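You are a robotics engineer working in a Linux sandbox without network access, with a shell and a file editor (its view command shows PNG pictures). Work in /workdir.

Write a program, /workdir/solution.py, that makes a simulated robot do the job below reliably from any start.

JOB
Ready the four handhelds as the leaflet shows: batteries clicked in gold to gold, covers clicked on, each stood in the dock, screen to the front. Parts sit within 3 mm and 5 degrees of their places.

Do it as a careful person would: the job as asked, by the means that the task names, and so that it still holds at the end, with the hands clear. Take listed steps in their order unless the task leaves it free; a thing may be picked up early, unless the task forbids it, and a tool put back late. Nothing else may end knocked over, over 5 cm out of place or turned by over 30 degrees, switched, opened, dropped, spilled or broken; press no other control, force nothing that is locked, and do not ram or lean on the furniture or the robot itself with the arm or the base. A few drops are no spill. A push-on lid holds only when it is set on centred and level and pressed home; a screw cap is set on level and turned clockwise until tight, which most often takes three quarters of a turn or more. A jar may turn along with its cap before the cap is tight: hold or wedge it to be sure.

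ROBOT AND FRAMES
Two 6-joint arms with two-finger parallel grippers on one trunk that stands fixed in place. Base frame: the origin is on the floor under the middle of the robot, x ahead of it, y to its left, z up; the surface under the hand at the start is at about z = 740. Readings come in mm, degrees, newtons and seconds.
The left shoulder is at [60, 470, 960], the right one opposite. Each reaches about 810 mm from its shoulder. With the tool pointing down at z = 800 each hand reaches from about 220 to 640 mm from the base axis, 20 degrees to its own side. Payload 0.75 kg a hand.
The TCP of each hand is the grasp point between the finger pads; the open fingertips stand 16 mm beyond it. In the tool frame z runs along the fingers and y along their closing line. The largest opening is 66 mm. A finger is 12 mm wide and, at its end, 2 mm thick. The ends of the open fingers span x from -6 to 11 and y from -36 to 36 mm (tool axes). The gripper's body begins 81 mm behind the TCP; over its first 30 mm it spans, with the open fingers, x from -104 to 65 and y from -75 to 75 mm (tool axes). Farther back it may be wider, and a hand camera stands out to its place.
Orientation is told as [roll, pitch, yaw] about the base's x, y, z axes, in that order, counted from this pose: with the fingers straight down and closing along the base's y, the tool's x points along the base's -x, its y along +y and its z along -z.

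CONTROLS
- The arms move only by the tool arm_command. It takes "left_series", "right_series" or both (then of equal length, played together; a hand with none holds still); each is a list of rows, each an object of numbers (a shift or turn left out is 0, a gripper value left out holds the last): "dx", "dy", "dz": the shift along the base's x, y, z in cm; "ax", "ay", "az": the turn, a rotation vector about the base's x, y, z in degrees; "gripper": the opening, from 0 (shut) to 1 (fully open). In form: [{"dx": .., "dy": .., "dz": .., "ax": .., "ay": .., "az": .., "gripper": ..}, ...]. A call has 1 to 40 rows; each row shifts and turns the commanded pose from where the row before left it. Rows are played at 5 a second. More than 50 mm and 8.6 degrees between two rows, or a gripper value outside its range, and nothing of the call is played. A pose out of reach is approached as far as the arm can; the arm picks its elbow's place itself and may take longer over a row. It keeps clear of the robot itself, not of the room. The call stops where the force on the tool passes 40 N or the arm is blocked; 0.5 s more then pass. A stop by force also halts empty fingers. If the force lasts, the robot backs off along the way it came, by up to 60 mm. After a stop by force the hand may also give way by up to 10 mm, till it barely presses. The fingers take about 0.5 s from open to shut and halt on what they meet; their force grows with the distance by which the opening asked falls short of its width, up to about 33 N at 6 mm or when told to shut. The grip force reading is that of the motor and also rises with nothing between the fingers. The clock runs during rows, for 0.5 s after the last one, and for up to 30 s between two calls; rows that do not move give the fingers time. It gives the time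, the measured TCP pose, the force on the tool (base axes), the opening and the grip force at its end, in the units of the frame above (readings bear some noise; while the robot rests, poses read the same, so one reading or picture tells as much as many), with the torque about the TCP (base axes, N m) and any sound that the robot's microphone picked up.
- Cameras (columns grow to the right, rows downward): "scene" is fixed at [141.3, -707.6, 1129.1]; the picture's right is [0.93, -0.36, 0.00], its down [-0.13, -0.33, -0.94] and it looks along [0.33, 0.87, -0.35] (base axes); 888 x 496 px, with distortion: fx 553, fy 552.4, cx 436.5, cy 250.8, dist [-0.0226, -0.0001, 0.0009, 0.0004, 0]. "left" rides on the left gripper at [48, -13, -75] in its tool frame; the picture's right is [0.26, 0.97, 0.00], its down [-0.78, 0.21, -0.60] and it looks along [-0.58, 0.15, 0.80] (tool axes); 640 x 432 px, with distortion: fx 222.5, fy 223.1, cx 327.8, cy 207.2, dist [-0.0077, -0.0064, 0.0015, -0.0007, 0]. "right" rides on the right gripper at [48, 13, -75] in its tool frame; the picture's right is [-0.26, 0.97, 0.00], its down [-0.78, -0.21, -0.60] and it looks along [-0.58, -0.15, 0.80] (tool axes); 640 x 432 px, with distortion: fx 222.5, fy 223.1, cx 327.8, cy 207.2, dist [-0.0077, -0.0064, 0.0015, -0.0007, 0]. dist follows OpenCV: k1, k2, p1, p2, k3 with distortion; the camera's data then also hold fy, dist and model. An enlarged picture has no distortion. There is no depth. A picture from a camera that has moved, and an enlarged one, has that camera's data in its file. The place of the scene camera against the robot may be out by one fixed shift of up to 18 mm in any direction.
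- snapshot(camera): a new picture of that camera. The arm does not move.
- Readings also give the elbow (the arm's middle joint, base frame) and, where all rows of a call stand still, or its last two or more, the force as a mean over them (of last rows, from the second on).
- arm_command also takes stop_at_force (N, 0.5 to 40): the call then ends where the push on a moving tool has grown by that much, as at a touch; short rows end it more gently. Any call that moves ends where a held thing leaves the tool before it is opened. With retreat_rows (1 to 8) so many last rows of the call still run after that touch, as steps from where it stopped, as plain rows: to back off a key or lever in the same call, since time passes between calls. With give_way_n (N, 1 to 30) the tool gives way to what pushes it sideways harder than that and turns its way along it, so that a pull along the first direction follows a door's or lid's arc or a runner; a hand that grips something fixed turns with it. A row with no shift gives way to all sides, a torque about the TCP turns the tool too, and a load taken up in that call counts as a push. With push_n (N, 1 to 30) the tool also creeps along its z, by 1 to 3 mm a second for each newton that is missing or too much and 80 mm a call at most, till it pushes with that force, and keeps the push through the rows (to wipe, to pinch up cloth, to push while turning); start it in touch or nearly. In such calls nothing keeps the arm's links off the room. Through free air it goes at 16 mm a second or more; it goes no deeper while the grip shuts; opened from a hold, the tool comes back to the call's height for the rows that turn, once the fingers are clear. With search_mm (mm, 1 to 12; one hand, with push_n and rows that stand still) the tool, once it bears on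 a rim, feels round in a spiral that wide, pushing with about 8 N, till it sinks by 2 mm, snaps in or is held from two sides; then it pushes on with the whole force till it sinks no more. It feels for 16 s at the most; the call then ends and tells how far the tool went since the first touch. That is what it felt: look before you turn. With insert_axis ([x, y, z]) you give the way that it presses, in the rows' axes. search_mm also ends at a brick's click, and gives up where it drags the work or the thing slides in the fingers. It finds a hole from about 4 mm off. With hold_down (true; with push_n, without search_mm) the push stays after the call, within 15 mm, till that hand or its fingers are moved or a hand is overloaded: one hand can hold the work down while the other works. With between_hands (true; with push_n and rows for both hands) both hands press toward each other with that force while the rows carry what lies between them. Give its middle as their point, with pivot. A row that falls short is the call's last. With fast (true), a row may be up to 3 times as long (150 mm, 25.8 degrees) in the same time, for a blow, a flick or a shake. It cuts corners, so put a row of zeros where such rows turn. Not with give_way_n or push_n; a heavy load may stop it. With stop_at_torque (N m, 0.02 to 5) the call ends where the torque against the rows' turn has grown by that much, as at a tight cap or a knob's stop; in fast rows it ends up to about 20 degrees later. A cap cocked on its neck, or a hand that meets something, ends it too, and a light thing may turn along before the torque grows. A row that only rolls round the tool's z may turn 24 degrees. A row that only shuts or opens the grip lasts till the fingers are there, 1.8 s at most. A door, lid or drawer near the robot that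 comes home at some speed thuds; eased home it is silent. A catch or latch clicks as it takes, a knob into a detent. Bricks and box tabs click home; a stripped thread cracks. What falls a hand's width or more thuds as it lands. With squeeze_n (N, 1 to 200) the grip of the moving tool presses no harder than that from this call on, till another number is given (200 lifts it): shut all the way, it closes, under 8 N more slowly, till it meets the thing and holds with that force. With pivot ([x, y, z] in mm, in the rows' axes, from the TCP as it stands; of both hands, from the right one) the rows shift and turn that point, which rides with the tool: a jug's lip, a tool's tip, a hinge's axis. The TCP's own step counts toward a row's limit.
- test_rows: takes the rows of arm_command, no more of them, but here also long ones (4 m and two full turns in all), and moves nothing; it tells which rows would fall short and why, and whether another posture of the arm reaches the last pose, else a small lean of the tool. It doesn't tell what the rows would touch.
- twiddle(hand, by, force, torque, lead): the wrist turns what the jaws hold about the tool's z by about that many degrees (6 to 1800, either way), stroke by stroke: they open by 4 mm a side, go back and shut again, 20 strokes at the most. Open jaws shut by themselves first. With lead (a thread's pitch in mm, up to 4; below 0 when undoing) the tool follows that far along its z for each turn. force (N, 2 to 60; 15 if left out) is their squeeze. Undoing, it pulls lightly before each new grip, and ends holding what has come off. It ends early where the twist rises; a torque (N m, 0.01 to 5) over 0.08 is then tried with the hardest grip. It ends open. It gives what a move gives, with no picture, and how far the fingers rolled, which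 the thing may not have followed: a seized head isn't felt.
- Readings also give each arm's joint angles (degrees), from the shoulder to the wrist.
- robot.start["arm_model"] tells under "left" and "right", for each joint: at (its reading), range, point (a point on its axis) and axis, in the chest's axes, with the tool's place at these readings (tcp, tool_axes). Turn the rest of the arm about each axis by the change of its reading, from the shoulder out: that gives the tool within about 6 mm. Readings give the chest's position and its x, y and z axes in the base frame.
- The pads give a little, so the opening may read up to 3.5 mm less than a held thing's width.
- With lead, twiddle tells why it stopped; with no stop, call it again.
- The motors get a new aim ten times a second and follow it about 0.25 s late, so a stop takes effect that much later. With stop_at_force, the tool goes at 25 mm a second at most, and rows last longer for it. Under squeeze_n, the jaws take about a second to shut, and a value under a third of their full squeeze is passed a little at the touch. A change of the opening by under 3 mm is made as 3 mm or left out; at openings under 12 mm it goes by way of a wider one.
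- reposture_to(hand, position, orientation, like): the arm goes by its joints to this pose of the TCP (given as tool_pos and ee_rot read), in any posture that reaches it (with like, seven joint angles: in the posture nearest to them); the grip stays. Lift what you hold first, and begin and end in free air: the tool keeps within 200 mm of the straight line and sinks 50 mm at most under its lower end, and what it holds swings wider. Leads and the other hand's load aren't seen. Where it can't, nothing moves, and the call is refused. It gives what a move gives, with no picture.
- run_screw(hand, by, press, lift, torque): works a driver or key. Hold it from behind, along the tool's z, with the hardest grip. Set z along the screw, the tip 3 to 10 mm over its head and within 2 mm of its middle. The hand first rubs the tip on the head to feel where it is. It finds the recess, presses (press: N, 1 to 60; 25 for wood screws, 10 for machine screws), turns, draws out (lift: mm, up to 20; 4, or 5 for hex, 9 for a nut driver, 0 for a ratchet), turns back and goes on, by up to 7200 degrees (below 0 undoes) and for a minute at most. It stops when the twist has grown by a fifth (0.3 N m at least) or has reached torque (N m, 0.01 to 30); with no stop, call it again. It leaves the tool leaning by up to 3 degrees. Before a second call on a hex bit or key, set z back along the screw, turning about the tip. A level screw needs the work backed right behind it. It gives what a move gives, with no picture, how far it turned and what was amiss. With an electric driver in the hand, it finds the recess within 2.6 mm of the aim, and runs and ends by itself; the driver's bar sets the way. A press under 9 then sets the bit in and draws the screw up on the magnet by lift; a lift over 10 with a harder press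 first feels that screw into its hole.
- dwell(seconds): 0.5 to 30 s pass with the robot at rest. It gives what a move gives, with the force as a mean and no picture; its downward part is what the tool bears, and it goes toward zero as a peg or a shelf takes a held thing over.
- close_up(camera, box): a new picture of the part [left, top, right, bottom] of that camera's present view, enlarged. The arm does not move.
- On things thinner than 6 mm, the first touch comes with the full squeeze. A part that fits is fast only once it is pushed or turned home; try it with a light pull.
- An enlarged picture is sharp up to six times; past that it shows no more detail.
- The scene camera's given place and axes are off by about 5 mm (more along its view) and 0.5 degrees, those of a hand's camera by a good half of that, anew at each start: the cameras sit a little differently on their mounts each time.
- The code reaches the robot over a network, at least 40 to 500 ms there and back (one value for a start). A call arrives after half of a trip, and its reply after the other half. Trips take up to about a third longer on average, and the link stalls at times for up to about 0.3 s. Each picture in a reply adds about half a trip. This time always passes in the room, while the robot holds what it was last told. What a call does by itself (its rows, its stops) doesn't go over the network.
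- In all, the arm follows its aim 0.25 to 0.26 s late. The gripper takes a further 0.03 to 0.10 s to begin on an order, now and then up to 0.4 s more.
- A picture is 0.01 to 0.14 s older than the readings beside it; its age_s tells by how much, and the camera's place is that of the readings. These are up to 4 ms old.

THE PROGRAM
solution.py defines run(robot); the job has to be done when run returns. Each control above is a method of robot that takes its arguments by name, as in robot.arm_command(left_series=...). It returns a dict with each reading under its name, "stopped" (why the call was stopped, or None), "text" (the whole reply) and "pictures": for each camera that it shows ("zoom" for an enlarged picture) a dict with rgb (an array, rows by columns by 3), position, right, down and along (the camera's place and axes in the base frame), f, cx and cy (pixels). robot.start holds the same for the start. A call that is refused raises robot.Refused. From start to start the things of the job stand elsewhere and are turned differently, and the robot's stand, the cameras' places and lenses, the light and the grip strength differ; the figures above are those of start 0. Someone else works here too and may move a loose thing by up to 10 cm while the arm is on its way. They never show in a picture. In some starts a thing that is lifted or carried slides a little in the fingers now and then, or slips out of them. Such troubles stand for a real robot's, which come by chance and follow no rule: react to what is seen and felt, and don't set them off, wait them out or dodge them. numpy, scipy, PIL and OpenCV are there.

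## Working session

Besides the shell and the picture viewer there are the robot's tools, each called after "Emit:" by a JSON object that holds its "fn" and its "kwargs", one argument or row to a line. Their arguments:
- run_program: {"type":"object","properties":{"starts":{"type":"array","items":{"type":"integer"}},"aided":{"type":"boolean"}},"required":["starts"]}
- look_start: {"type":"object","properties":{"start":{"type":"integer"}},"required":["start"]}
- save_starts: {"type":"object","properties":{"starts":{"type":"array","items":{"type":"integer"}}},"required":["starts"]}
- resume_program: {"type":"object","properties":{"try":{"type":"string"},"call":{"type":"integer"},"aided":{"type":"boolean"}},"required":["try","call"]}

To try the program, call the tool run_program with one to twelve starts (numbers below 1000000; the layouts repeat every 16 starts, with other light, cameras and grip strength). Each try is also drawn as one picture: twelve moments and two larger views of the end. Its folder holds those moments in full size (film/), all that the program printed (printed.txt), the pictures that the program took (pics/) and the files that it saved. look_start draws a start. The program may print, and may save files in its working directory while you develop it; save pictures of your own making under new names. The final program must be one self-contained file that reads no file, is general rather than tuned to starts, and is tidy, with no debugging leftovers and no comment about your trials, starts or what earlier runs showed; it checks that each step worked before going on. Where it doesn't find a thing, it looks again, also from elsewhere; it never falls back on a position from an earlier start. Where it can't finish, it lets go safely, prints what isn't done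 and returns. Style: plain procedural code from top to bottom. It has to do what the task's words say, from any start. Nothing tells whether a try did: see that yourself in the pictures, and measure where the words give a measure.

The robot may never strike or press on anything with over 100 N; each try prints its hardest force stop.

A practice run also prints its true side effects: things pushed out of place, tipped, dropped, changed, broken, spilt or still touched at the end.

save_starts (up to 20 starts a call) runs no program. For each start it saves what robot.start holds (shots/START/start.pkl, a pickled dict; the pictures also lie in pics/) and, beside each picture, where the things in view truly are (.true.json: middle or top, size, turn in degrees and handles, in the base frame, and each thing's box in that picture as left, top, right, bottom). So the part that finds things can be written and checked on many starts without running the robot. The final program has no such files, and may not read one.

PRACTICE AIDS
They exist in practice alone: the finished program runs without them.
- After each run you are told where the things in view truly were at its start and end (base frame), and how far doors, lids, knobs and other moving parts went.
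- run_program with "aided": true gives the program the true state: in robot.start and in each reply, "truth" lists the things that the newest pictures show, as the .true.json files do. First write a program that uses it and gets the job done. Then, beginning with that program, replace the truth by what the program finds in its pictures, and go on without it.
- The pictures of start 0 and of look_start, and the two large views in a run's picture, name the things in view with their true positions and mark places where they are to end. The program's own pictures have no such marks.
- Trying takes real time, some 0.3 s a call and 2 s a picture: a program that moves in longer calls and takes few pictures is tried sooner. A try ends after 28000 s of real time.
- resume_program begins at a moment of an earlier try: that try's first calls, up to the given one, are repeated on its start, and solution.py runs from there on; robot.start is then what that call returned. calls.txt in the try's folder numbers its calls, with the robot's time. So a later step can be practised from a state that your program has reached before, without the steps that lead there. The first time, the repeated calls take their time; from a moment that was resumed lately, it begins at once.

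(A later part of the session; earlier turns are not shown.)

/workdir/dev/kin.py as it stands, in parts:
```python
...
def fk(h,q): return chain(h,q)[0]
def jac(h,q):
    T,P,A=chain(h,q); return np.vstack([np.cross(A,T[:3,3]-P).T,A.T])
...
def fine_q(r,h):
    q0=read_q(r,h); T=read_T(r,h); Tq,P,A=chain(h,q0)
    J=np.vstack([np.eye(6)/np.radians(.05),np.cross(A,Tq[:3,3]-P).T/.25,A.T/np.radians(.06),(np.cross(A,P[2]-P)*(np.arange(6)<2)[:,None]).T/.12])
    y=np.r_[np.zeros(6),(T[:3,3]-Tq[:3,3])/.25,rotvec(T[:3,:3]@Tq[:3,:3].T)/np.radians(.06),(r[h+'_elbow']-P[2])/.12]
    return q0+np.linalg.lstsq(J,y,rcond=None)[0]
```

View /workdir/start0/pics/000_scene.png

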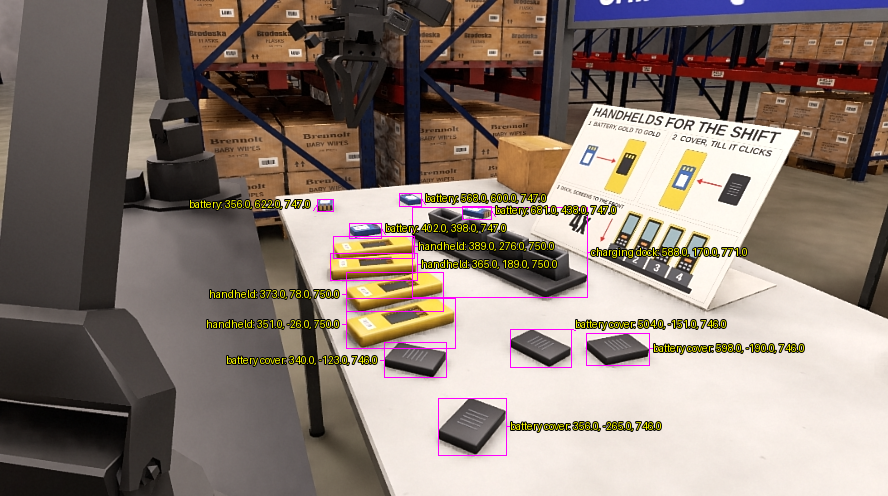

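```bash
cd /workdir; ls runs/002_start0/pics runs/003_start1/pics runs/004_start1/pics | head -80; ls pics | head -40; cat dev/f2.py; cat dev/mont.py
```

```text
runs/002_start0/pics:
000_left.json
000_left.png
000_right.json
000_right.png
000_scene.json
000_scene.png
001_zoom.json
001_zoom.png
002_zoom.json
002_zoom.png
003_zoom.json
003_zoom.png
004_zoom.json
004_zoom.png
005_zoom.json
005_zoom.png
006_zoom.json
006_zoom.png
007_zoom.json
007_zoom.png
008_zoom.json
008_zoom.png
009_zoom.json
009_zoom.png

runs/003_start1/pics:
000_left.json
000_left.png
000_right.json
000_right.png
000_scene.json
000_scene.png
027_left.json
027_left.png
028_zoom.json
028_zoom.png

runs/004_start1/pics:
000_left.json
000_left.png
000_right.json
000_right.png
000_scene.json
000_scene.png
003_left.json
003_left.png
004_zoom.json
004_zoom.png
007_left.json
007_left.png
008_zoom.json
008_zoom.png
010_left.json
010_left.png
011_zoom.json
011_zoom.png
013_left.json
013_left.png
014_zoom.json
014_zoom.png
017_left.json
017_left.png
018_zoom.json
018_zoom.png
020_left.json
020_left.png
021_zoom.json
021_zoom.png
023_left.json
023_left.png
024_zoom.json
024_zoom.png
027_left.json
027_left.png
028_zoom.json
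028_zoom.png
030_left.json
030_left.png
031_zoom.json
import sys,pickle; sys.path.insert(0,'/workdir/dev')
from vis0 import *; from mont import mont
from scipy.optimize import least_squares
np.set_printoptions(precision=2,suppress=True,linewidth=200)
D=pickle.load(open('/tmp/fing.pkl','rb'))
def mount(h):
    s=SIDE[h]; M=np.array([[0.256*s,0.967,0],[-0.7755,0.205*s,-0.597],[-0.577,0.153*s,0.802]]).T
    U,_,V=np.linalg.svd(M); return pose(U@V,[48.3,-13*s,-74.4])
def lines(p,w):
    tx,tz,t,ux,uy,lx,ly,x0=p; out=[]
    for s in (-1,1):
        A=np.array([x0+tx,s*(w/2),tz]);B=np.array([x0-tx,s*w/2,tz])
        out+=[(A+[0,s*t,0],np.array([x0+ux,s*(w/2+uy),-15]),[1,0,1]),(A,B,[0,-s,1]),(B,np.array([x0-lx,s*(w/2+ly),-30]),[0,-s,0])]
    return out
p=np.array([6,16,1.5,13,12,18,3,0.]); keys=sorted({(s,h) for s,h,_,_ in D}); X=np.zeros((len(keys),6))
D=[(keys.index((s,h)),h,make_view(pic),w) for s,h,pic,w in D if w>30]
def camT(k,h,X): return inv(mount(h)@pose(rot(np.radians(X[k,3:])),X[k,:3]))
u=np.linspace(.15,.85,12)
for R in (16,12,8,6,4,3,2):
    meas=[]
    for k,h,v,w in D:
        T=camT(k,h,X)
        for j,(a,b,o) in enumerate(lines(p,w)):
            P=a+u[:,None]*(b-a); uv=proj(v,xf(T,P)); d=uv[-1]-uv[0]; g=np.array([d[1],-d[0]])/np.linalg.norm(d)
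            g*=np.sign(g@(proj(v,xf(T,P[5]+o))-uv[5]))
            s=np.arange(-R-1,R+2.); pr=cv2.remap(cv2.GaussianBlur(v['rgb'].astype(np.float32).mean(2),(0,0),.7),(uv[:,None]+s[None,:,None]*g).astype(np.float32),None,1)
            G=pr[:,2:]-pr[:,:-2]; i=np.clip(G.argmax(1),1,G.shape[1]-2); n=np.arange(len(u)); A,B,C=G[n,i-1],G[n,i],G[n,i+1]
            off=s[1:-1][i]+.5*(A-C)/np.minimum(A-2*B+C,-1e-6); ok=(B>25)&(B>=A)&(B>=C)
            if ok.any(): meas.append((k,h,v,w,j,(uv+off[:,None]*g)[ok]))
    def f(x):
        pp=x[:8]; XX=x[8:].reshape(-1,6); r=[]
        Ts={(k,h):camT(k,h,XX) for k,(s,h) in enumerate(keys)}
        for k,h,v,w,j,uv in meas:
            a,b,_=lines(pp,w)[j]; A,B=proj(v,xf(Ts[k,h],np.array([a,b]))); d=(B-A)/np.linalg.norm(B-A)
            r.append((uv-A)@[d[1],-d[0]])
        return np.r_[np.concatenate(r),(XX/[2,2,2,.3,.3,.3]).ravel()*.8,(pp[1]-16)*3,pp[7]*3]
    sol=least_squares(f,np.r_[p,X.ravel()],loss='soft_l1',f_scale=max(.5,R/6),max_nfev=8); p=sol.x[:8]; X=sol.x[8:].reshape(-1,6)
    print(R,p,np.median(np.abs(sol.fun)))
print(keys);print(X)
ims=[]
for k,h,v,w in [D[i] for i in (0,4,5,9)]:
    im=(255*(v['rgb'][...,::-1]/255.)**.6).astype(np.uint8).copy(); T=camT(k,h,X)
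    for s in (-1,1):
        H=np.array([[6,0,16],[-6,0,16],[6,2,16],[-6,2,16],[14,14,-15],[22,3,-35],[-22,3,-35],[21,24,-28],[-21,24,-28],[23,24,-50],[-23,24,-50],[23,3,-50],[-23,3,-50],[17,24,-70],[-17,24,-70],[17,3,-70],[-17,3,-70]],float)
        H[:,1]=s*(H[:,1]+w/2); hull=cv2.convexHull(proj(v,xf(T,H)).astype(np.float32)); cv2.polylines(im,[np.round(hull).astype(np.int32)],True,(0,255,0))
    for a,b,_ in lines(p,w):
        A,B=np.round(proj(v,xf(T,np.array([a,b])))).astype(int); cv2.line(im,tuple(A),tuple(B),(0,0,255))
    ims.append(im)
mont(ims,'/tmp/m.png',2)
import sys,glob,cv2,numpy as np
def mont(ims,out,cols=3,scale=1.0,labels=None):
    w=max(i.shape[1] for i in ims);h=max(i.shape[0] for i in ims)
    rows=(len(ims)+cols-1)//cols
    M=np.zeros((rows*h,cols*w,3),np.uint8)
    for k,i in enumerate(ims):
        y,x=(k//cols)*h,(k%cols)*w
        M[y:y+i.shape[0],x:x+i.shape[1]]=i
        if labels: cv2.putText(M,str(labels[k]),(x+4,y+20),0,0.65,(0,0,255),2)
    if scale!=1: M=cv2.resize(M,None,fx=scale,fy=scale,interpolation=cv2.INTER_AREA)
    cv2.imwrite(out,M)
if __name__=='__main__':
    fs=sys.argv[4:]
    mont([cv2.imread(f) for f in fs],sys.argv[1],int(sys.argv[2]),float(sys.argv[3]),[f.split('/')[-1][:-4] for f in fs])
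```

```bash
cd /workdir; python3 - <<'E'
import json,glob
for s in range(16):
    T={}
    for f in glob.glob(f'shots/{s}/**/*.true.json',recursive=True):
        d=json.load(open(f))
        L=d if isinstance(d,list) else d.get('things',d)
        for t in L:
            T[(t['name'],tuple(round(x) for x in t['centre']))]=t
    print(s,end=': ')
    for n in ('handheld','battery','battery cover','charging dock','leaflet'):
        print(n[:1] if n!='battery cover' else 'C',[ (k[1][0],k[1][1],round(t['yaw'])) for k,t in sorted(T.items(),key=lambda a:a[0][1][1]) if k[0]==n],end=' ')
    print()
E
```

```text
0: h [(351, -26, -80), (373, 78, -81), (365, 189, -98), (389, 276, -90)] b [(402, 398, -84), (681, 438, -147), (568, 600, 7), (356, 622, 168)] C [(356, -265, -53), (598, -190, -91), (504, -151, -159), (340, -123, 48)] c [(588, 170, 107)] l [] 
1: h [(310, -139, -91), (267, -26, -99), (268, 69, -97), (283, 168, -82)] b [(244, 254, 115), (468, 310, -147), (284, 331, 124), (274, 429, -49)] C [(252, -338, -74), (487, -328, 40), (229, -252, -73), (348, -226, -89)] c [(492, -13, -98)] l [(731, 87, -78)] 
2: h [(313, -87, -75), (316, 12, -88), (296, 121, -97), (312, 230, -82)] b [(335, 373, -39), (546, 374, 61), (454, 377, -169), (374, 520, 91)] C [(415, -373, -97), (392, -266, -100), (298, -198, 151), (532, -185, -54)] c [(557, 74, -105)] l [] 
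3: h [(354, -158, 87), (322, -69, -87), (339, 21, -96), (306, 141, -61)] b [(283, 270, 81), (429, 273, 137), (559, 463, 93), (345, 492, -159)] C [(340, -395, -75), (431, -325, -84), (269, -293, 106), (522, -251, -77)] c [(534, -3, -93)] l [] 
4: h [(281, -106, -86), (291, 37, -88), (277, 121, -83), (291, 213, -91)] b [(512, 310, 67), (285, 326, -128), (463, 433, -112), (244, 508, 144)] C [(397, -365, -116), (389, -285, -90), (273, -211, -87), (414, -188, -113)] c [(507, 63, -77)] l [(764, 101, -87)] 
5: h [(320, -112, -94), (313, -15, -106), (304, 86, -86), (359, 168, -88)] b [(407, 264, -5), (289, 343, 77), (544, 346, -151), (391, 497, -179)] C [(335, -364, -99), (434, -355, -75), (278, -249, -70), (432, -207, -164)] c [(560, 0, -86)] l [] 
6: h [(346, -112, -91), (348, -35, -91), (305, 56, -89), (329, 202, -112)] b [(633, 302, 84), (256, 326, 13), (369, 329, -180), (421, 497, -75)] C [(312, -324, -75), (283, -225, 94), (377, -218, -94), (478, -209, -56)] c [(544, 43, -103)] l [] 
7: h [(328, -156, -96), (317, -70, -90), (325, 11, -95), (299, 143, -85)] b [(322, 213, 83), (438, 264, 129), (299, 361, 27), (526, 388, -149)] C [(316, -422, -63), (555, -391, -91), (300, -296, -99), (560, -255, -96)] c [(536, 6, -103)] l [] 
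8: h [(264, -143, -87), (312, -35, -88), (272, 91, -70), (299, 232, -97)] b [(516, 252, -174), (316, 324, -142), (205, 376, 37), (409, 533, 56)] C [(391, -364, -114), (265, -356, -100), (416, -252, -101), (242, -241, -91)] c [(475, -6, -95)] l [(704, 92, -84)] 
9: h [(303, -180, -101), (307, -63, -99), (343, 23, -88), (318, 117, -101)] b [(255, 221, 172), (369, 221, 167), (514, 273, -63), (380, 355, 99)] C [(510, -433, -85), (282, -401, -56), (302, -280, 83), (556, -276, -164)] c [(513, -15, -83)] l [] 
10: h [(298, -214, -85), (351, -133, -88), (350, -38, -81), (308, 69, -88)] b [(433, 176, -137), (271, 200, 156), (617, 251, -15), (384, 371, 3)] C [(471, -484, -105), (322, -388, -107), (570, -354, -79), (289, -296, -102)] c [(517, -97, -84)] l [(756, -180, -94)] 
11: h [(352, -118, -90), (305, -32, -82), (326, 79, -89), (337, 159, -91)] b [(456, 261, 25), (487, 345, 139), (359, 377, -90), (387, 519, -71)] C [(279, -359, -98), (371, -343, 39), (455, -252, -78), (307, -229, -83)] c [(539, 2, -103)] l [] 
12: h [(411, -49, -114), (428, 69, -90), (450, 170, -80), (432, 270, -80)] b [(675, 344, -107), (558, 417, 23), (360, 589, 50), (460, 608, 71)] C [(622, -276, -66), (428, -270, -110), (643, -180, 38), (419, -161, -94)] c [(643, 102, -102)] l [] 
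13: h [(375, -183, -73), (396, -72, -89), (392, 33, 91), (377, 164, -93)] b [(386, 246, 170), (618, 336, -3), (323, 402, -155), (406, 411, -113)] C [(382, -438, -83), (595, -394, -112), (329, -302, -15), (524, -287, -85)] c [(593, -52, -94)] l [] 
14: h [(321, -67, -90), (335, 12, -95), (302, 140, -104), (321, 301, -121)] b [(591, 326, 162), (483, 387, 16), (364, 463, -118), (280, 476, 24)] C [(395, -367, -90), (372, -279, -93), (474, -249, -80), (250, -160, 49)] c [(485, 69, -91)] l [(699, 21, -97)] 
15: h [(262, -178, -87), (299, -62, -82), (311, 27, -92), (331, 121, -98)] b [(475, 175, -43), (299, 277, 14), (622, 292, -178), (303, 390, 138)] C [(478, -402, -79), (231, -397, 130), (358, -311, 118), (261, -278, -99)] c [(490, -78, -86)] l [(709, -68, -88)] 
```

```bash
cd /workdir; python3 dev/mont.py /tmp/a.png 3 0.6 runs/002_start0/pics/00[1-9]_zoom.png; python3 dev/mont.py /tmp/b.png 4 0.6 runs/004_start1/pics/*_zoom.png; ls runs/004_start1/pics/*_zoom.png | wc -l
```

```text
25
```

View /tmp/a.png

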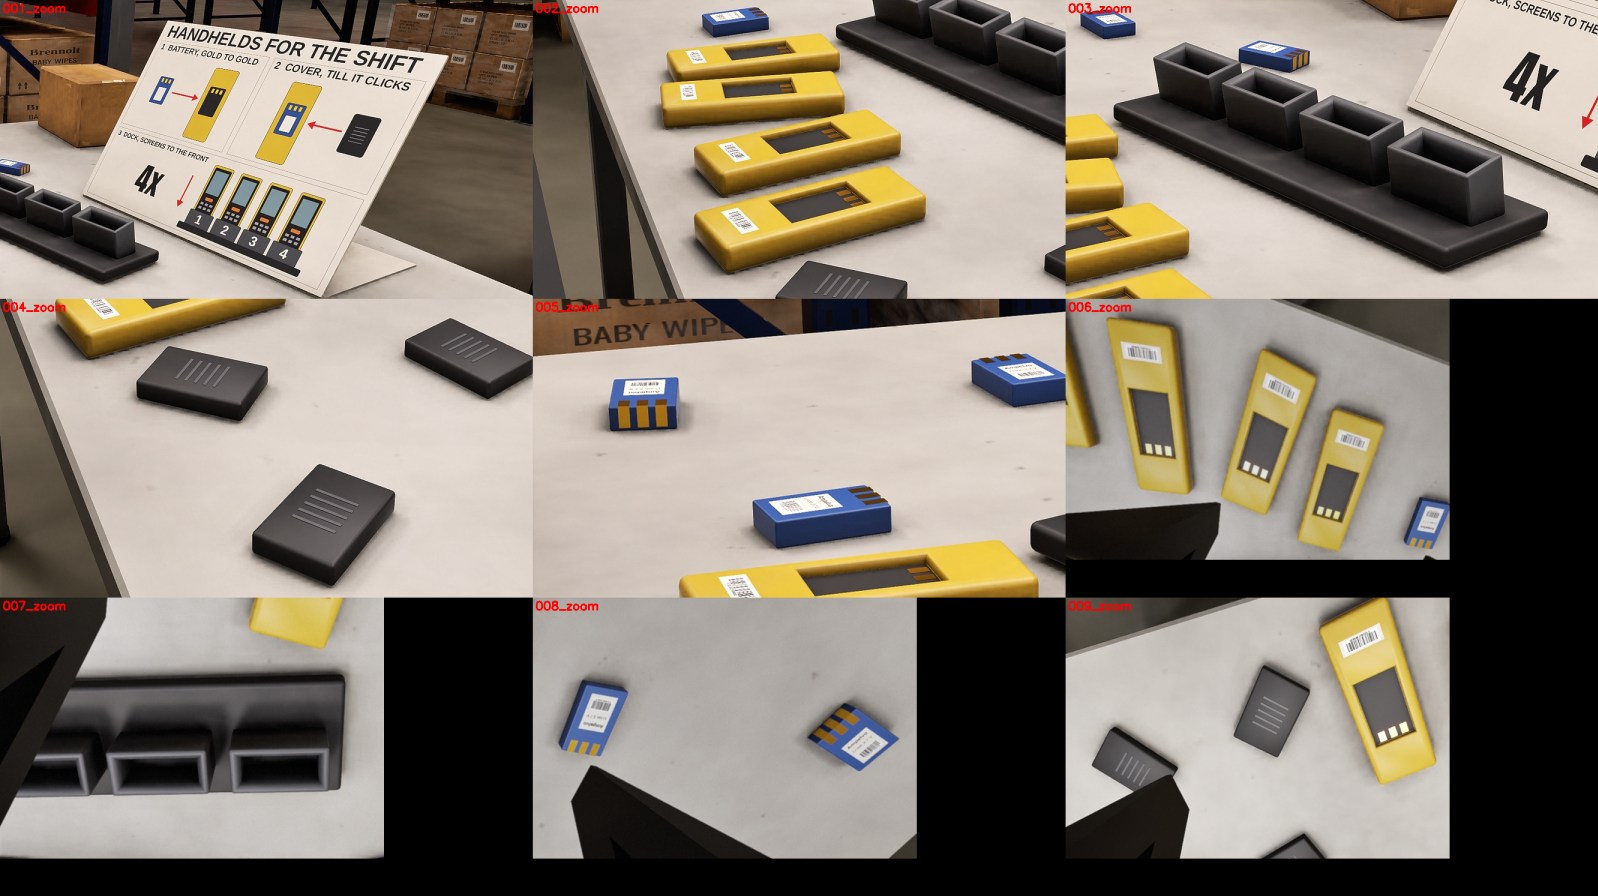

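View /tmp/b.png

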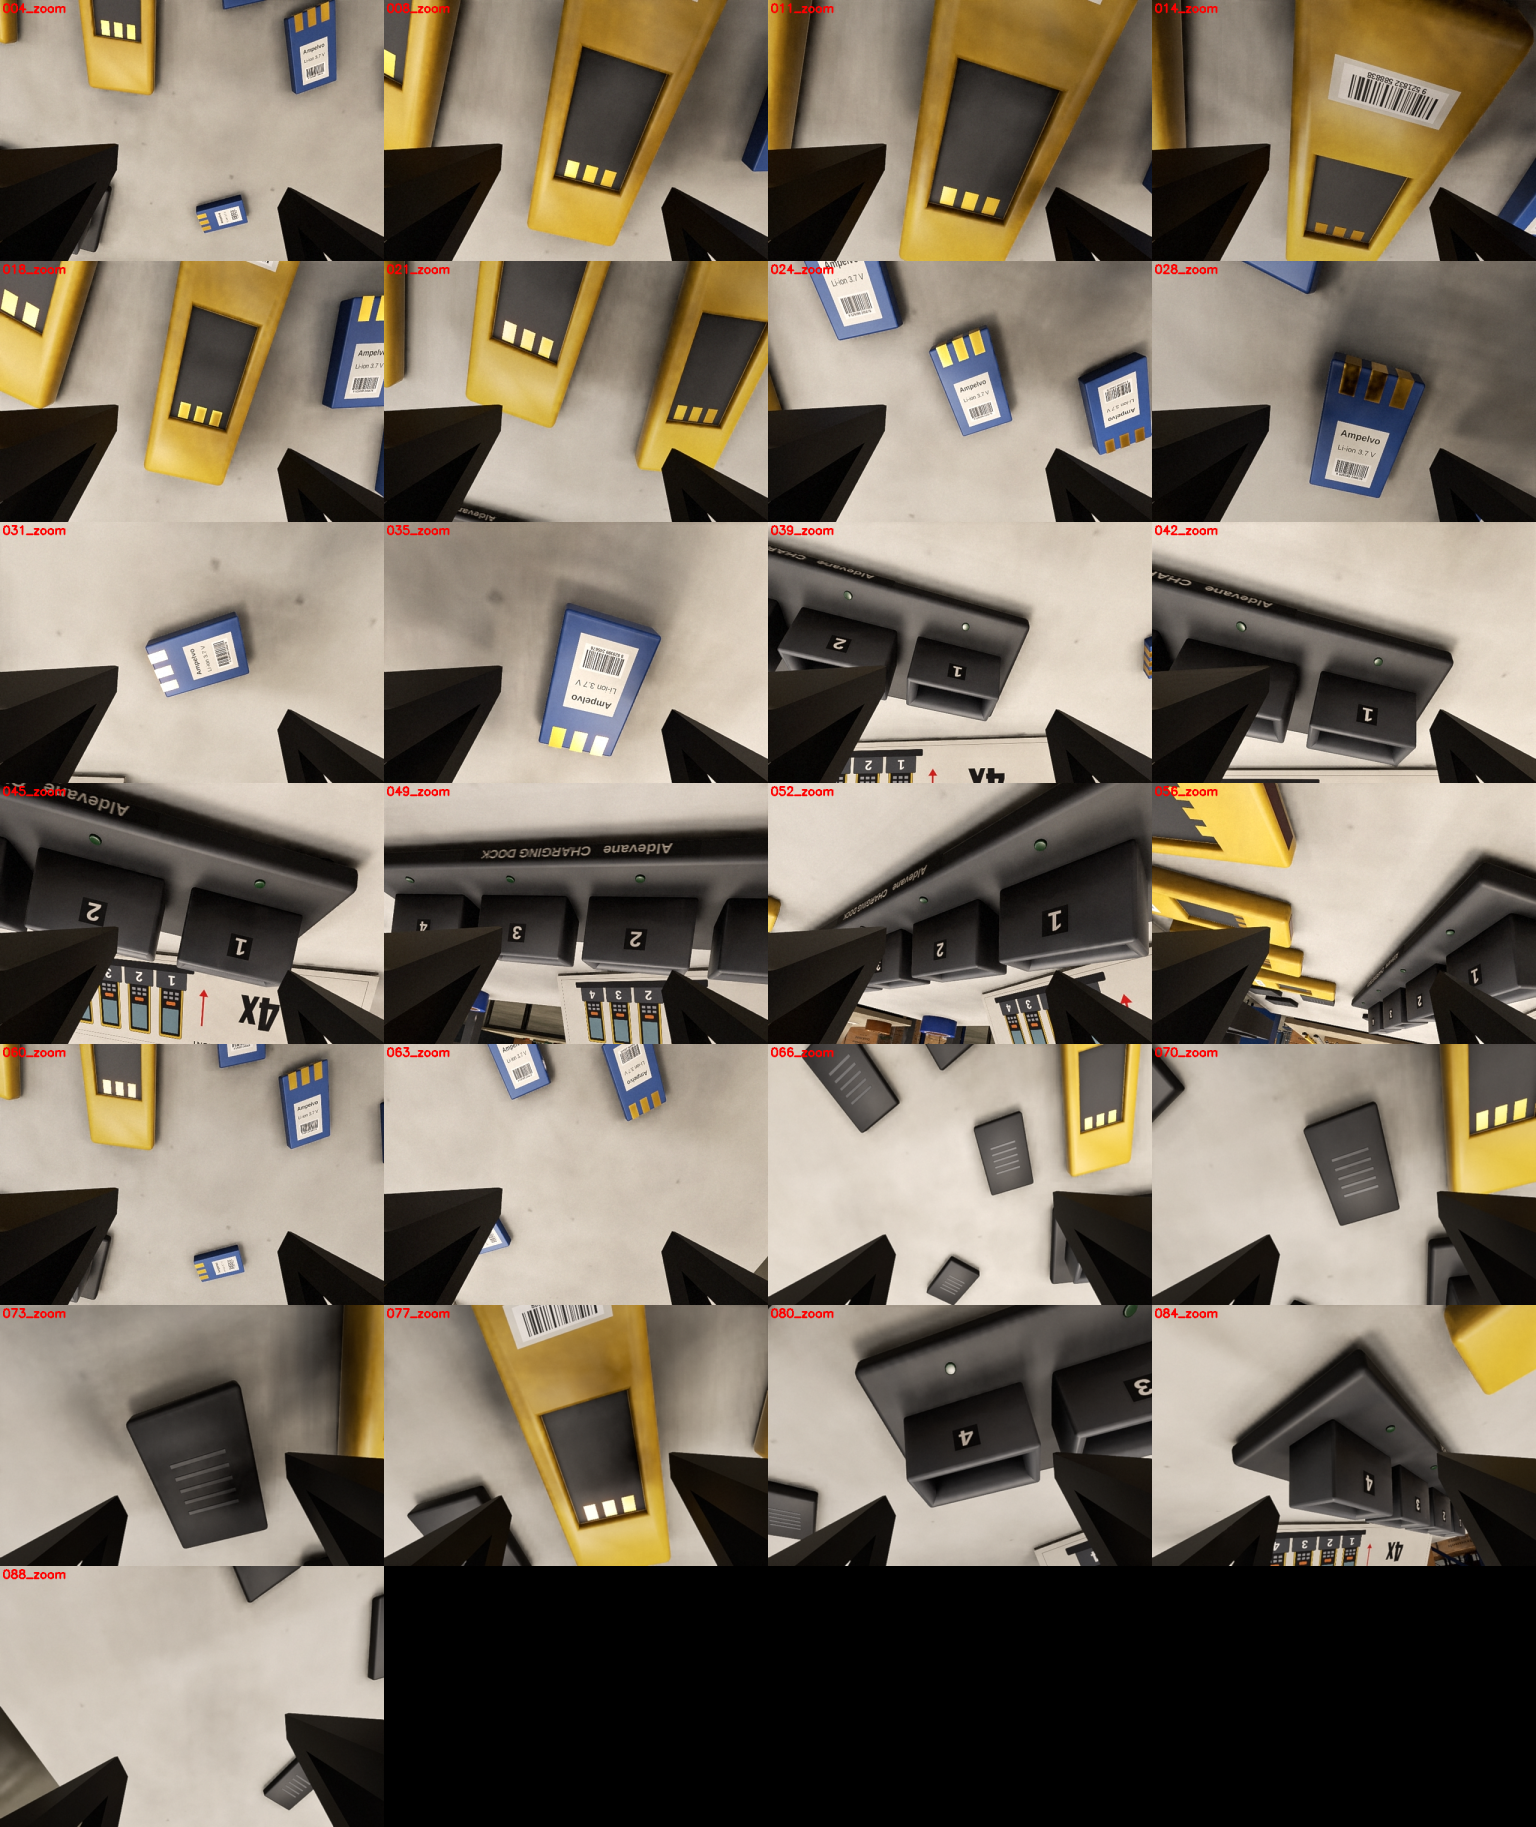

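```bash
cd /workdir; cat > dev/j2.py <<'E'
import sys,pickle; sys.path.insert(0,'/workdir/dev')
from kin import *
np.set_printoptions(precision=2,suppress=True,linewidth=220)
for f in ('runs/007_start2/log.pkl','runs/006_start2/log.pkl','runs/006_start9/log.pkl','runs/006_start27/log.pkl'):
    L=pickle.load(open(f,'rb'))
    for h in ('left','right'):
        E=[];TT=[]
        for l in L:
            if l['h']!=h or 'qc' not in l or l['qc'] is None: continue
            r=l['r']; q=fine_q(r,h); J=jac(h,q); J[:3]/=1000
            tau=-J.T@np.r_[r[h+'_force'],r[h+'_ft_torque']]
            E.append(l['qc']-q); TT.append(tau)
        E=np.array(E);TT=np.array(TT)
        print(f,h,len(E))
        for j in range(6):
            A=np.c_[E[:,j],np.ones(len(E))]; x=np.linalg.lstsq(A,TT[:,j],rcond=None)[0]
            print('   j',j+1,'k %.1f b %.2f  rms %.3f  sd e %.2f sd tau %.2f'%(x[0],x[1],(A@x-TT[:,j]).std(),np.degrees(E[:,j].std()),TT[:,j].std()))
L=pickle.load(open('runs/007_start2/log.pkl','rb'))
for l in L[:62]:
    h=l['h'];r=l['r']; q=fine_q(r,h); J=jac(h,q); J[:3]/=1000
    print(np.degrees(l['qc']-L[0]['qc'])[:1],np.degrees(l['qc']-q),-J.T@np.r_[r[h+'_force'],r[h+'_ft_torque']], fk(h,q)[:3,3]-fk(h,l['qc'])[:3,3])
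print(L[5]['r']['text'])
E
python3 dev/j2.py
```

```text
runs/007_start2/log.pkl left 61
   j 1 k 19.0 b -0.04  rms 0.251  sd e 0.25 sd tau 0.26
   j 2 k -6.1 b -0.40  rms 0.467  sd e 0.66 sd tau 0.47
   j 3 k 155.9 b 1.13  rms 1.528  sd e 0.48 sd tau 2.00
   j 4 k 33.1 b 0.04  rms 0.134  sd e 0.17 sd tau 0.17
   j 5 k -55.0 b -0.18  rms 1.378  sd e 0.28 sd tau 1.40
   j 6 k 12.3 b -0.01  rms 0.044  sd e 0.28 sd tau 0.07
runs/007_start2/log.pkl right 61
   j 1 k 16.5 b 0.02  rms 0.160  sd e 0.21 sd tau 0.17
   j 2 k -17.0 b -0.50  rms 0.241  sd e 0.47 sd tau 0.28
   j 3 k 212.4 b 1.42  rms 0.881  sd e 0.40 sd tau 1.74
   j 4 k 29.7 b 0.05  rms 0.117  sd e 0.19 sd tau 0.15
   j 5 k -96.7 b 0.10  rms 0.898  sd e 0.23 sd tau 0.98
   j 6 k 10.5 b -0.00  rms 0.064  sd e 0.21 sd tau 0.07
runs/006_start2/log.pkl left 32
   j 1 k -6.1 b -0.03  rms 0.491  sd e 0.22 sd tau 0.49
   j 2 k -8.7 b -0.31  rms 0.507  sd e 0.60 sd tau 0.52
   j 3 k 151.8 b 1.30  rms 1.171  sd e 0.61 sd tau 1.99
   j 4 k 18.6 b -0.08  rms 0.192  sd e 0.21 sd tau 0.20
   j 5 k -135.2 b 0.17  rms 1.228  sd e 0.29 sd tau 1.41
   j 6 k 8.5 b -0.01  rms 0.040  sd e 0.37 sd tau 0.07
runs/006_start2/log.pkl right 32
   j 1 k 14.2 b -0.08  rms 0.490  sd e 0.18 sd tau 0.49
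   j 2 k -17.6 b -0.71  rms 0.588  sd e 0.60 sd tau 0.62
   j 3 k 114.4 b 1.03  rms 2.050  sd e 0.51 sd tau 2.29
   j 4 k 7.7 b 0.02  rms 0.165  sd e 0.27 sd tau 0.17
   j 5 k 42.4 b -0.07  rms 1.669  sd e 0.30 sd tau 1.68
   j 6 k 8.6 b -0.01  rms 0.053  sd e 0.41 sd tau 0.08
runs/006_start9/log.pkl left 32
   j 1 k 34.5 b -0.15  rms 0.578  sd e 0.24 sd tau 0.60
   j 2 k -11.9 b -0.49  rms 0.519  sd e 0.61 sd tau 0.53
   j 3 k 173.4 b 1.29  rms 1.327  sd e 0.54 sd tau 2.10
   j 4 k 11.0 b -0.04  rms 0.187  sd e 0.27 sd tau 0.19
   j 5 k -157.3 b -0.32  rms 1.410  sd e 0.28 sd tau 1.60
   j 6 k 6.2 b -0.02  rms 0.049  sd e 0.41 sd tau 0.07
runs/006_start9/log.pkl right 32
   j 1 k 21.9 b 0.01  rms 0.529  sd e 0.31 sd tau 0.54
   j 2 k -37.7 b -1.03  rms 0.743  sd e 0.67 sd tau 0.86
   j 3 k 153.0 b 1.25  rms 1.983  sd e 0.68 sd tau 2.69
   j 4 k -11.2 b -0.03  rms 0.150  sd e 0.25 sd tau 0.16
   j 5 k -79.4 b 0.05  rms 1.920  sd e 0.36 sd tau 1.98
   j 6 k 7.0 b 0.01  rms 0.057  sd e 0.38 sd tau 0.07
runs/006_start27/log.pkl left 32
   j 1 k 3.4 b -0.02  rms 0.463  sd e 0.22 sd tau 0.46
   j 2 k -14.1 b -0.39  rms 0.561  sd e 0.66 sd tau 0.58
   j 3 k 174.8 b 1.90  rms 1.218  sd e 0.54 sd tau 2.04
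   j 4 k 5.1 b -0.05  rms 0.184  sd e 0.22 sd tau 0.18
   j 5 k -212.3 b 0.42  rms 1.272  sd e 0.24 sd tau 1.55
   j 6 k 10.1 b -0.02  rms 0.046  sd e 0.35 sd tau 0.08
runs/006_start27/log.pkl right 32
   j 1 k 24.0 b 0.05  rms 0.451  sd e 0.23 sd tau 0.46
   j 2 k -36.0 b -0.96  rms 0.553  sd e 0.61 sd tau 0.67
   j 3 k 250.0 b 2.05  rms 1.323  sd e 0.42 sd tau 2.25
   j 4 k 10.0 b -0.01  rms 0.177  sd e 0.25 sd tau 0.18
   j 5 k -168.6 b -0.00  rms 1.599  sd e 0.22 sd tau 1.72
   j 6 k 12.1 b -0.01  rms 0.050  sd e 0.38 sd tau 0.09
[0.] [ 0.28 -0.53 -0.53 -0.14  0.09  0.19] [ 0.52 -0.02 -1.1   0.26 -0.76  0.04] [-0.4   4.24 -7.  ]
[0.15] [ 0.29 -0.34 -0.72  0.03  0.24  0.32] [ 0.33  0.64 -0.49  0.23 -0.69  0.06] [ 0.01  4.72 -6.27]
[0.3] [ 0.28 -0.38 -0.81  0.14  0.39  0.36] [-0.01 -0.4  -1.98  0.06 -1.33  0.07] [ 0.19  4.96 -7.1 ]
[0.45] [ 0.31 -0.83 -0.3   0.01 -0.44  0.45] [ 0.31 -0.92 -2.83  0.21 -1.68  0.08] [-0.45  5.56 -8.43]
[0.6] [ 0.3  -0.92 -0.18  0.18 -0.32  0.58] [-0.17 -0.99 -2.82  0.01 -1.68  0.08] [ 0.48  5.08 -8.64]
[0.75] [ 0.2  -0.94 -0.19  0.12 -0.45  0.1 ] [ 0.28 -0.61 -2.63  0.24 -1.69  0.09] [-0.69  4.97 -8.82]
[0.9] [ 0.21 -0.86 -0.21  0.18 -0.29  0.05] [-0.34 -0.28 -1.91  0.02 -1.38  0.11] [-0.18  4.62 -8.33]
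[1.05] [ 0.28 -0.74 -0.39  0.11 -0.15  0.15] [ 0.01 -0.29 -1.64  0.15 -1.08  0.08] [ 0.06  5.09 -8.11]
[1.2] [ 0.32 -0.79 -0.48  0.11 -0.01  0.27] [-0.12 -0.3  -1.92  0.1  -1.31  0.1 ] [ 0.26  5.33 -8.93]
[1.35] [ 0.28 -0.6  -0.64  0.11 -0.04  0.32] [ 0.21 -0.59 -2.14  0.24 -1.37  0.11] [-0.34  5.69 -8.07]
[1.5] [ 0.29 -0.57 -0.73  0.06  0.1   0.38] [-0.08 -0.25 -1.9   0.07 -1.31  0.06] [-0.41  5.65 -8.26]
[1.65] [ 0.31 -0.69 -0.65  0.1   0.06  0.4 ] [ 0.22 -0.13 -1.87  0.24 -1.34  0.12] [-0.09  5.73 -8.87]
[1.5] [ 0.15 -0.83 -0.36 -0.05 -0.28  0.25] [ 0.06 -0.82 -2.75  0.16 -1.73  0.05] [-1.58  4.63 -8.69]
[1.35] [-0.01 -0.99 -0.19 -0.08 -0.39  0.11] [-0.7  -0.2  -1.   -0.29 -0.75 -0.  ] [-2.7   3.65 -9.24]
[1.2] [-0.16 -1.14 -0.03 -0.25 -0.52 -0.03] [-0.57  0.08  0.18 -0.36  0.07 -0.07] [-4.12  2.54 -9.74]
[1.05] [-0.31 -1.3   0.    0.09 -0.2  -0.18] [-0.04  0.88  1.84 -0.1   1.02 -0.05] [ -3.79   1.65 -11.05]
[0.9] [-0.27 -1.35  0.02 -0.05 -0.31 -0.34] [ 0.1   0.34  0.66 -0.07  0.41 -0.08] [ -4.09   1.91 -11.38]
[0.75] [-0.18 -1.54  0.23 -0.18 -0.53 -0.32] [-0.02  0.38  1.37 -0.15  0.95 -0.13] [ -3.84   2.02 -12.01]
[0.6] [-0.19 -1.74 -0.11 -0.25  0.09  0.08] [-0.24  0.72  2.4  -0.15  1.47 -0.06] [ -4.19   2.06 -15.37]
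[0.45] [-0.17 -1.82 -0.08 -0.38 -0.06  0.11] [-0.14  0.32  2.54 -0.15  1.76 -0.06] [ -4.67   2.33 -15.86]
[0.3] [-0.14 -1.98  0.07 -0.53 -0.22  0.15] [ 0.25 -0.74  1.29 -0.    1.34 -0.1 ] [ -4.86   2.25 -16.56]
[0.15] [-0.18 -1.94 -0.05 -0.25  0.05  0.05] [-0.14  0.02  2.41 -0.13  1.77 -0.01] [ -4.22   2.23 -16.79]
[0.] [-0.25 -2.05 -0.13 -0.36  0.1  -0.11] [-0.42  0.17  2.7  -0.26  1.92 -0.04] [ -5.32   2.1  -18.07]
[-0.15] [-0.16 -2.13 -0.   -0.5  -0.05 -0.09] [-0.56 -0.38  2.03 -0.33  1.74 -0.09] [ -4.98   2.27 -18.19]
[-0.3] [-0.3  -1.88 -0.34 -0.15  0.13 -0.25] [ 0.   -0.49  1.89 -0.1   1.7  -0.08] [ -5.53   2.83 -17.67]
[-0.45] [-0.15 -2.   -0.2  -0.24 -0.07 -0.17] [-0.01 -0.77  1.94 -0.15  1.83 -0.11] [ -4.74   3.44 -17.95]
[-0.6] [-0.3  -1.87 -0.15  0.11 -0.09 -0.23] [ 0.07  0.5   2.91 -0.03  1.94 -0.01] [ -4.62   2.89 -16.63]
[-0.75] [-0.33 -2.05  0.01 -0.02 -0.14 -0.37] [-0.43  0.04  2.61 -0.21  1.9  -0.03] [ -4.93   2.2  -17.42]
[-0.9] [-0.28 -1.95 -0.32 -0.17 -0.12 -0.46] [-0.48 -0.14  2.49 -0.29  1.9  -0.11] [ -5.88   3.55 -18.12]
[-1.05] [-0.42 -1.8  -0.47  0.12  0.05 -0.31] [ 0.25 -0.11  2.4  -0.02  1.81 -0.09] [ -6.07   3.28 -17.55]
[-1.2] [-0.29 -1.91 -0.34 -0.03 -0.2  -0.23] [-0.01 -0.83  1.06 -0.15  1.2  -0.12] [ -5.77   3.88 -17.82]
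[-1.35] [-0.12 -1.58 -0.6  -0.13  0.27 -0.12] [ 0.04 -0.81  1.16 -0.03  1.26 -0.06] [ -4.39   3.86 -16.3 ]
[-1.2] [ 0.03 -1.42 -0.75  0.02  0.41  0.03] [-0.01 -0.65  1.2  -0.01  1.16 -0.01] [ -2.96   4.93 -15.69]
[-1.05] [ 0.19 -1.27 -0.89 -0.1   0.55  0.19] [-0.35 -0.66  0.44 -0.07  0.68 -0.  ] [ -2.22   5.47 -15.04]
[-0.9] [ 0.3  -1.11 -1.    0.09  0.    0.26] [-0.24 -1.15 -1.86 -0.06 -0.84  0.07] [ -2.16   8.21 -14.18]
[-0.75] [ 0.43 -0.95 -0.67  0.03 -0.27  0.34] [ 0.14 -1.2  -2.32  0.14 -1.18  0.06] [ -0.69   7.63 -11.28]
[-0.6] [ 0.38 -0.76 -0.8   0.2  -0.13  0.39] [-0.07 -0.59 -1.7   0.09 -1.01  0.09] [ -0.44   7.59 -10.23]
[-0.45] [ 0.33 -0.72 -0.83  0.33  0.06  0.34] [ 0.24 -0.3  -1.08  0.17 -0.76  0.06] [ -0.15   7.09 -10.03]
[-0.3] [ 0.47 -0.58 -0.84 -0.04  0.17  0.36] [ 0.11 -0.75 -2.56  0.03 -1.56  0.06] [ 0.27  6.62 -8.89]
[-0.15] [ 0.46 -0.35 -1.03 -0.08  0.07  0.42] [ 0.04 -0.48 -2.2   0.09 -1.38  0.05] [-0.49  7.28 -7.83]
[0.] [ 0.42 -0.3  -1.1   0.08  0.23  0.37] [ 0.02  0.11 -1.6   0.14 -1.31  0.08] [-0.13  7.22 -7.75]
[0.15] [ 0.41 -0.39 -1.   -0.    0.18  0.54] [-0.11 -0.47 -2.45  0.06 -1.59  0.07] [-0.28  6.84 -8.04]
[0.3] [ 0.33 -0.26 -1.14 -0.04  0.23  0.53] [ 0.36 -0.61 -1.97  0.26 -1.17  0.08] [-1.11  6.67 -7.54]
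[0.45] [ 0.22 -0.17 -1.22  0.08  0.35  0.5 ] [ 0.26  0.07 -1.16  0.18 -0.97  0.06] [-1.51  6.27 -7.2 ]
[0.6] [ 0.35 -0.22 -1.35 -0.05  0.49  0.25] [-0.36 -0.03 -1.47  0.04 -1.06  0.12] [-1.11  6.97 -8.2 ]
[0.75] [ 0.33 -0.03 -1.5  -0.07  0.54  0.41] [-0.06  0.42 -1.81  0.13 -1.52  0.1 ] [-1.43  7.11 -7.31]
[0.9] [ 0.21 -0.01 -1.62  0.08  0.7   0.27] [ 0.68  0.36 -0.97  0.36 -0.95  0.09] [-1.97  6.87 -7.68]
[1.05] [ 0.05 -0.35 -1.18  0.04  0.14  0.01] [ 0.34 -0.74 -2.63  0.25 -1.64  0.06] [-3.25  6.2  -8.45]
[1.05] [ 0.06 -0.53 -0.96 -0.    0.03  0.02] [ 0.08 -1.14 -2.56  0.11 -1.42  0.05] [-2.99  5.76 -8.93]
[1.05] [ 0.06 -0.56 -0.9  -0.    0.02  0.02] [ 0.01 -0.43 -1.99  0.07 -1.29  0.03] [-2.88  5.52 -8.88]
[1.05] [ 0.06 -0.56 -0.87 -0.02  0.05  0.02] [-0.14 -0.2  -1.5   0.02 -1.    0.05] [-2.82  5.28 -8.79]
[-0.45] [-0.17 -1.69 -0.45 -0.16  0.14 -0.29] [-0.13 -0.17  2.4  -0.15  1.81 -0.09] [ -4.68   3.58 -16.52]
[-1.95] [-0.22 -2.22  0.5  -0.12 -0.69 -0.27] [ 0.07 -0.02  2.7   0.01  1.98  0.  ] [ -4.02   1.87 -16.62]
[-3.45] [-0.19 -2.16  0.22 -0.3  -0.13 -0.51] [-0.06 -0.06  2.69 -0.07  1.97 -0.09] [ -3.92   1.09 -17.4 ]
[-1.95] [-0.02 -0.79 -0.64  0.1   0.05  0.19] [ 0.01 -0.61 -2.26  0.07 -1.35  0.11] [-2.75  4.1  -9.75]
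[-0.45] [-0.02 -0.46 -1.06  0.09  0.36  0.28] [-0.1  -0.64 -2.62  0.03 -1.64  0.04] [-3.06  4.8  -8.89]
[1.05] [ 0.21 -0.42 -0.99  0.09 -0.14  0.16] [ 0.24 -0.35 -2.28  0.19 -1.56  0.06] [-2.02  7.04 -8.17]
[-0.45] [-0.12 -1.98 -0.17  0.01 -0.15 -0.26] [-0.3   0.3   2.76 -0.2   1.91 -0.1 ] [ -3.87   4.06 -17.6 ]
[1.05] [ 0.28 -0.47 -1.29  0.11  0.34  0.41] [-0.   -0.48 -2.24  0.1  -1.45  0.07] [-1.53  7.54 -9.96]
[1.05] [ 0.26 -0.47 -1.21  0.1   0.34  0.4 ] [ 0.05 -0.43 -2.27  0.19 -1.51  0.13] [-1.48  7.02 -9.69]
[1.05] [ 0.25 -0.49 -1.18  0.09  0.36  0.4 ] [ 0.32 -0.49 -1.53  0.23 -0.91  0.08] [-1.45  6.8  -9.72]
[-17.46] [-0.09 -1.38 -0.09  0.05  0.08  0.11] [ 0.26 -0.3   1.28  0.06  0.94 -0.04] [-2.68 -1.67 -8.74]
time: 7.2
left_tool_pos: [320.6, 59.2, 837.8]
left_ee_rot: [1.7, 1.9, 0.5]
left_force: [-4.1, 7.9, 0.8]
left_ft_torque: [-0.04, -0.09, -0.09]
left_grip_width: 65.9
left_finger_force: 0.0
left_joint angles: [57.3, 36.1, 0.0, 79.6, 0.8, 66.8, 57.4]
left_elbow: [181.0, 281.0, 1167.0]
right_tool_pos: [336.6, -103.6, 1035.5]
right_ee_rot: [-1.0, 0.8, 0.3]
right_force: [-0.3, 0.5, 0.4]
right_ft_torque: [-0.01, 0.06, 0.02]
right_grip_width: 65.9
right_finger_force: 0.1
right_joint angles: [52.9, 21.2, 0.0, 65.5, 0.1, 94.6, 52.6]
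right_elbow: [159.0, -339.0, 1218.0]
left joints allow a turn about the tool's z of: [230.0, -110.0]
chest position: [0.0, 0.1, 960.1]
chest axes: [[1.0, 0.0, 0.0], [0.0, 1.0, 0.0], [0.0, 0.0, 1.0]]
```

```bash
cd /workdir; ls /tmp/*.pkl; cat dev/c2.py | head -50; python3 - <<'E'
import pickle
L=pickle.load(open('runs/006_start2/log.pkl','rb'))
print(L[0]['truth'])
E
python3 dev/c3.py | grep -E "raw|grav"
```

```text
/tmp/cal.pkl
/tmp/cal2.pkl
/tmp/fing.pkl
/tmp/scenefits.pkl
import sys,pickle; sys.path.insert(0,'/workdir/dev')
from vis0 import *
np.set_printoptions(precision=2,suppress=True,linewidth=220)
out=pickle.load(open('/tmp/cal.pkl','rb')); R2={}
for s,(truth,m,res) in out.items():
    res=[r for r in res if r['q']>0.7 and r['n']>80]; K=len(truth); O=np.zeros((K,3)); cen=np.array([t['centre'] for t in truth],float)
    for it in range(5):
        N=3*K+6*len(res); H=np.zeros((N,N)); b=np.zeros(N)
        w0=np.tile([1/.3**2,1/.3**2,1/np.radians(.3)**2],K); H[range(3*K),range(3*K)]+=w0; b[:3*K]+=w0*O.ravel()
        o=O[m['own']]; d=m['X']-cen[m['own']]; zc=lambda d:np.c_[-d[:,1],d[:,0],0*d[:,0]]
        mm=dict(m,X=m['X']+np.c_[o[:,:2],0*o[:,0]]+zc(d)*o[:,2:],t=m['t']+zc(m['t'])*o[:,2:])
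        for a,r in enumerate(res):
            i,uv,n0,_=r['meas']; T=inv(r['C']); e,n,X=resid(r,mm,T,i,uv,n0); nw=n@T[:3,:3]; Xw=mm['X'][i]
            J=np.zeros((len(i),N)); J[:,3*K+6*a:3*K+6*a+6]=-np.c_[nw,np.cross(Xw-r['C'][:3,3],nw)]
            for c,val in enumerate((nw[:,0],nw[:,1],(nw*zc(d[i])).sum(1))): J[np.arange(len(i)),3*m['own'][i]+c]=val
            w=1/(1+(e/.4)**2)/.4**2/6; H+=J.T@(J*w[:,None]); b+=J.T@(w*e)
            Jc=J[:,3*K+6*a:3*K+6*a+6]; r['info']=Jc.T@(Jc*w[:,None]); r['md']=np.median(np.abs(e))
        x=-np.linalg.solve(H,b); O+=x[:3*K].reshape(-1,3)
        for a,r in enumerate(res):
            y=x[3*K+6*a:][:6]; r['C']=pose(rot(y[3:])@r['C'][:3,:3],r['C'][:3,3]+y[:3])
    print(s,len(res),np.median([r['md'] for r in res]),np.median([np.sqrt(np.diag(np.linalg.inv(r['info'])))*[1,1,1,57,57,57] for r in res],0))
    R2[s]=[{k:v for k,v in r.items() if k!='meas'} for r in res]
pickle.dump(R2,open('/tmp/cal2.pkl','wb'))
[{'name': 'charging dock', 'centre': [557.0, 74.0, 771.0], 'size': [364.0, 106.0, 63.0], 'yaw': -105.0, 'tilt': 0, 'foot_top_z': [740.0, 803.0]}, {'name': 'handheld', 'centre': [312.0, 230.0, 750.0], 'size': [56.0, 148.0, 20.0], 'yaw': -82.0, 'tilt': 0, 'foot_top_z': [740.0, 760.0]}, {'name': 'handheld', 'centre': [296.0, 121.0, 750.0], 'size': [56.0, 148.0, 20.0], 'yaw': -97.0, 'tilt': 0, 'foot_top_z': [740.0, 760.0]}, {'name': 'handheld', 'centre': [316.0, 12.0, 750.0], 'size': [56.0, 148.0, 20.0], 'yaw': -88.0, 'tilt': 0, 'foot_top_z': [740.0, 760.0]}, {'name': 'handheld', 'centre': [313.0, -87.0, 750.0], 'size': [56.0, 148.0, 20.0], 'yaw': -75.0, 'tilt': 0, 'foot_top_z': [740.0, 760.0]}, {'name': 'battery', 'centre': [335.0, 373.0, 747.0], 'size': [36.0, 58.0, 14.0], 'yaw': -39.0, 'tilt': 0, 'foot_top_z': [740.0, 754.0]},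 {'name': 'battery cover', 'centre': [298.0, -198.0, 746.0], 'size': [45.0, 67.0, 13.0], 'yaw': 151.0, 'tilt': 0, 'foot_top_z': [740.0, 753.0]}, {'name': 'battery', 'centre': [454.0, 377.0, 747.0], 'size': [36.0, 58.0, 14.0], 'yaw': -169.0, 'tilt': 0, 'foot_top_z': [740.0, 754.0]}, {'name': 'battery cover', 'centre': [415.0, -373.0, 746.0], 'size': [45.0, 67.0, 13.0], 'yaw': -97.0, 'tilt': 0, 'foot_top_z': [740.0, 753.0]}, {'name': 'battery', 'centre': [546.0, 374.0, 747.0], 'size': [36.0, 58.0, 14.0], 'yaw': 61.0, 'tilt': 0, 'foot_top_z': [740.0, 754.0]}, {'name': 'battery cover', 'centre': [532.0, -185.0, 746.0], 'size': [45.0, 67.0, 13.0], 'yaw': -54.0, 'tilt': 0, 'foot_top_z': [740.0, 753.0]}, {'name': 'battery', 'centre': [374.0, 520.0, 747.0], 'size': [36.0, 58.0, 14.0], 'yaw': 91.0, 'tilt': 0, 'foot_top_z': [740.0, 754.0]}, {'name': 'battery cover', 'centre': [392.0, -266.0, 746.0], 'size': [45.0, 67.0, 13.0], 'yaw': -100.0, 'tilt': 0, 'foot_top_z': [740.0, 753.0]}]
2 left 26 raw [3.86 3.07 3.44 0.64 0.9  0.84]
    grav chi 0.89 [0.69 0.85 0.46 0.15 0.14 0.06] [-0.35  0.36  0.14  0.54  0.69 -1.32] [ 0.52  0.42 -4.88] [0.1  0.06 0.03] [ 3.25 -0.36 -1.32] [-0.04 -0.04 -0.67 -0.41]
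2 right 25 raw [6.19 3.85 7.82 2.25 1.25 1.34]
    grav chi 1.12 [1.49 1.18 0.84 0.28 0.39 0.07] [ 0.23  0.9  -0.56 -0.87  2.55 -0.24] [-5.34 -0.56  5.73] [ 0.14  0.05 -0.  ] [ 3.81 -1.33  0.58] [-0.02 -0.11  0.06 -0.27]
9 left 26 raw [1.7  2.94 3.52 1.86 0.33 1.36]
    grav chi 0.80 [1.   0.7  0.36 0.11 0.22 0.05] [-0.38 -0.47  0.5   1.33 -1.03  0.31] [-1.78  3.21  2.12] [ 0.21 -0.03 -0.02] [-2.98  1.82 -4.33] [ 0.02 -0.14 -0.57 -0.46]
9 right 26 raw [11.95 11.53  3.76  1.83  3.62  1.5 ]
    grav chi 1.16 [1.92 1.67 1.09 0.36 0.44 0.08] [-0.58  0.49  0.05  1.58  3.71  0.66] [-1.39 -3.42 -1.09] [-0.17 -0.25  0.02] [11.85 -3.02  0.95] [-0.02 -0.12 -0.04 -0.47]
27 left 26 raw [3.53 3.83 3.21 2.95 0.67 0.81]
    grav chi 1.36 [1.76 0.94 0.73 0.16 0.38 0.08] [-0.59  0.05  0.28  1.9  -1.81 -0.91] [-5.18  0.46 -1.98] [-0.12  0.02  0.02] [-7.86  3.18 -3.93] [-0.04 -0.23 -0.54 -0.54]
27 right 26 raw [5.51 8.53 3.95 0.89 2.65 1.25]
    grav chi 0.84 [1.17 1.2  0.77 0.31 0.28 0.06] [-0.65 -0.04  0.47  2.53  1.03 -0.06] [-0.73 -2.36 -1.88] [0.03 0.08 0.  ] [ 4.83 -5.19  0.26] [ 0.   -0.11 -0.45 -0.16]
```

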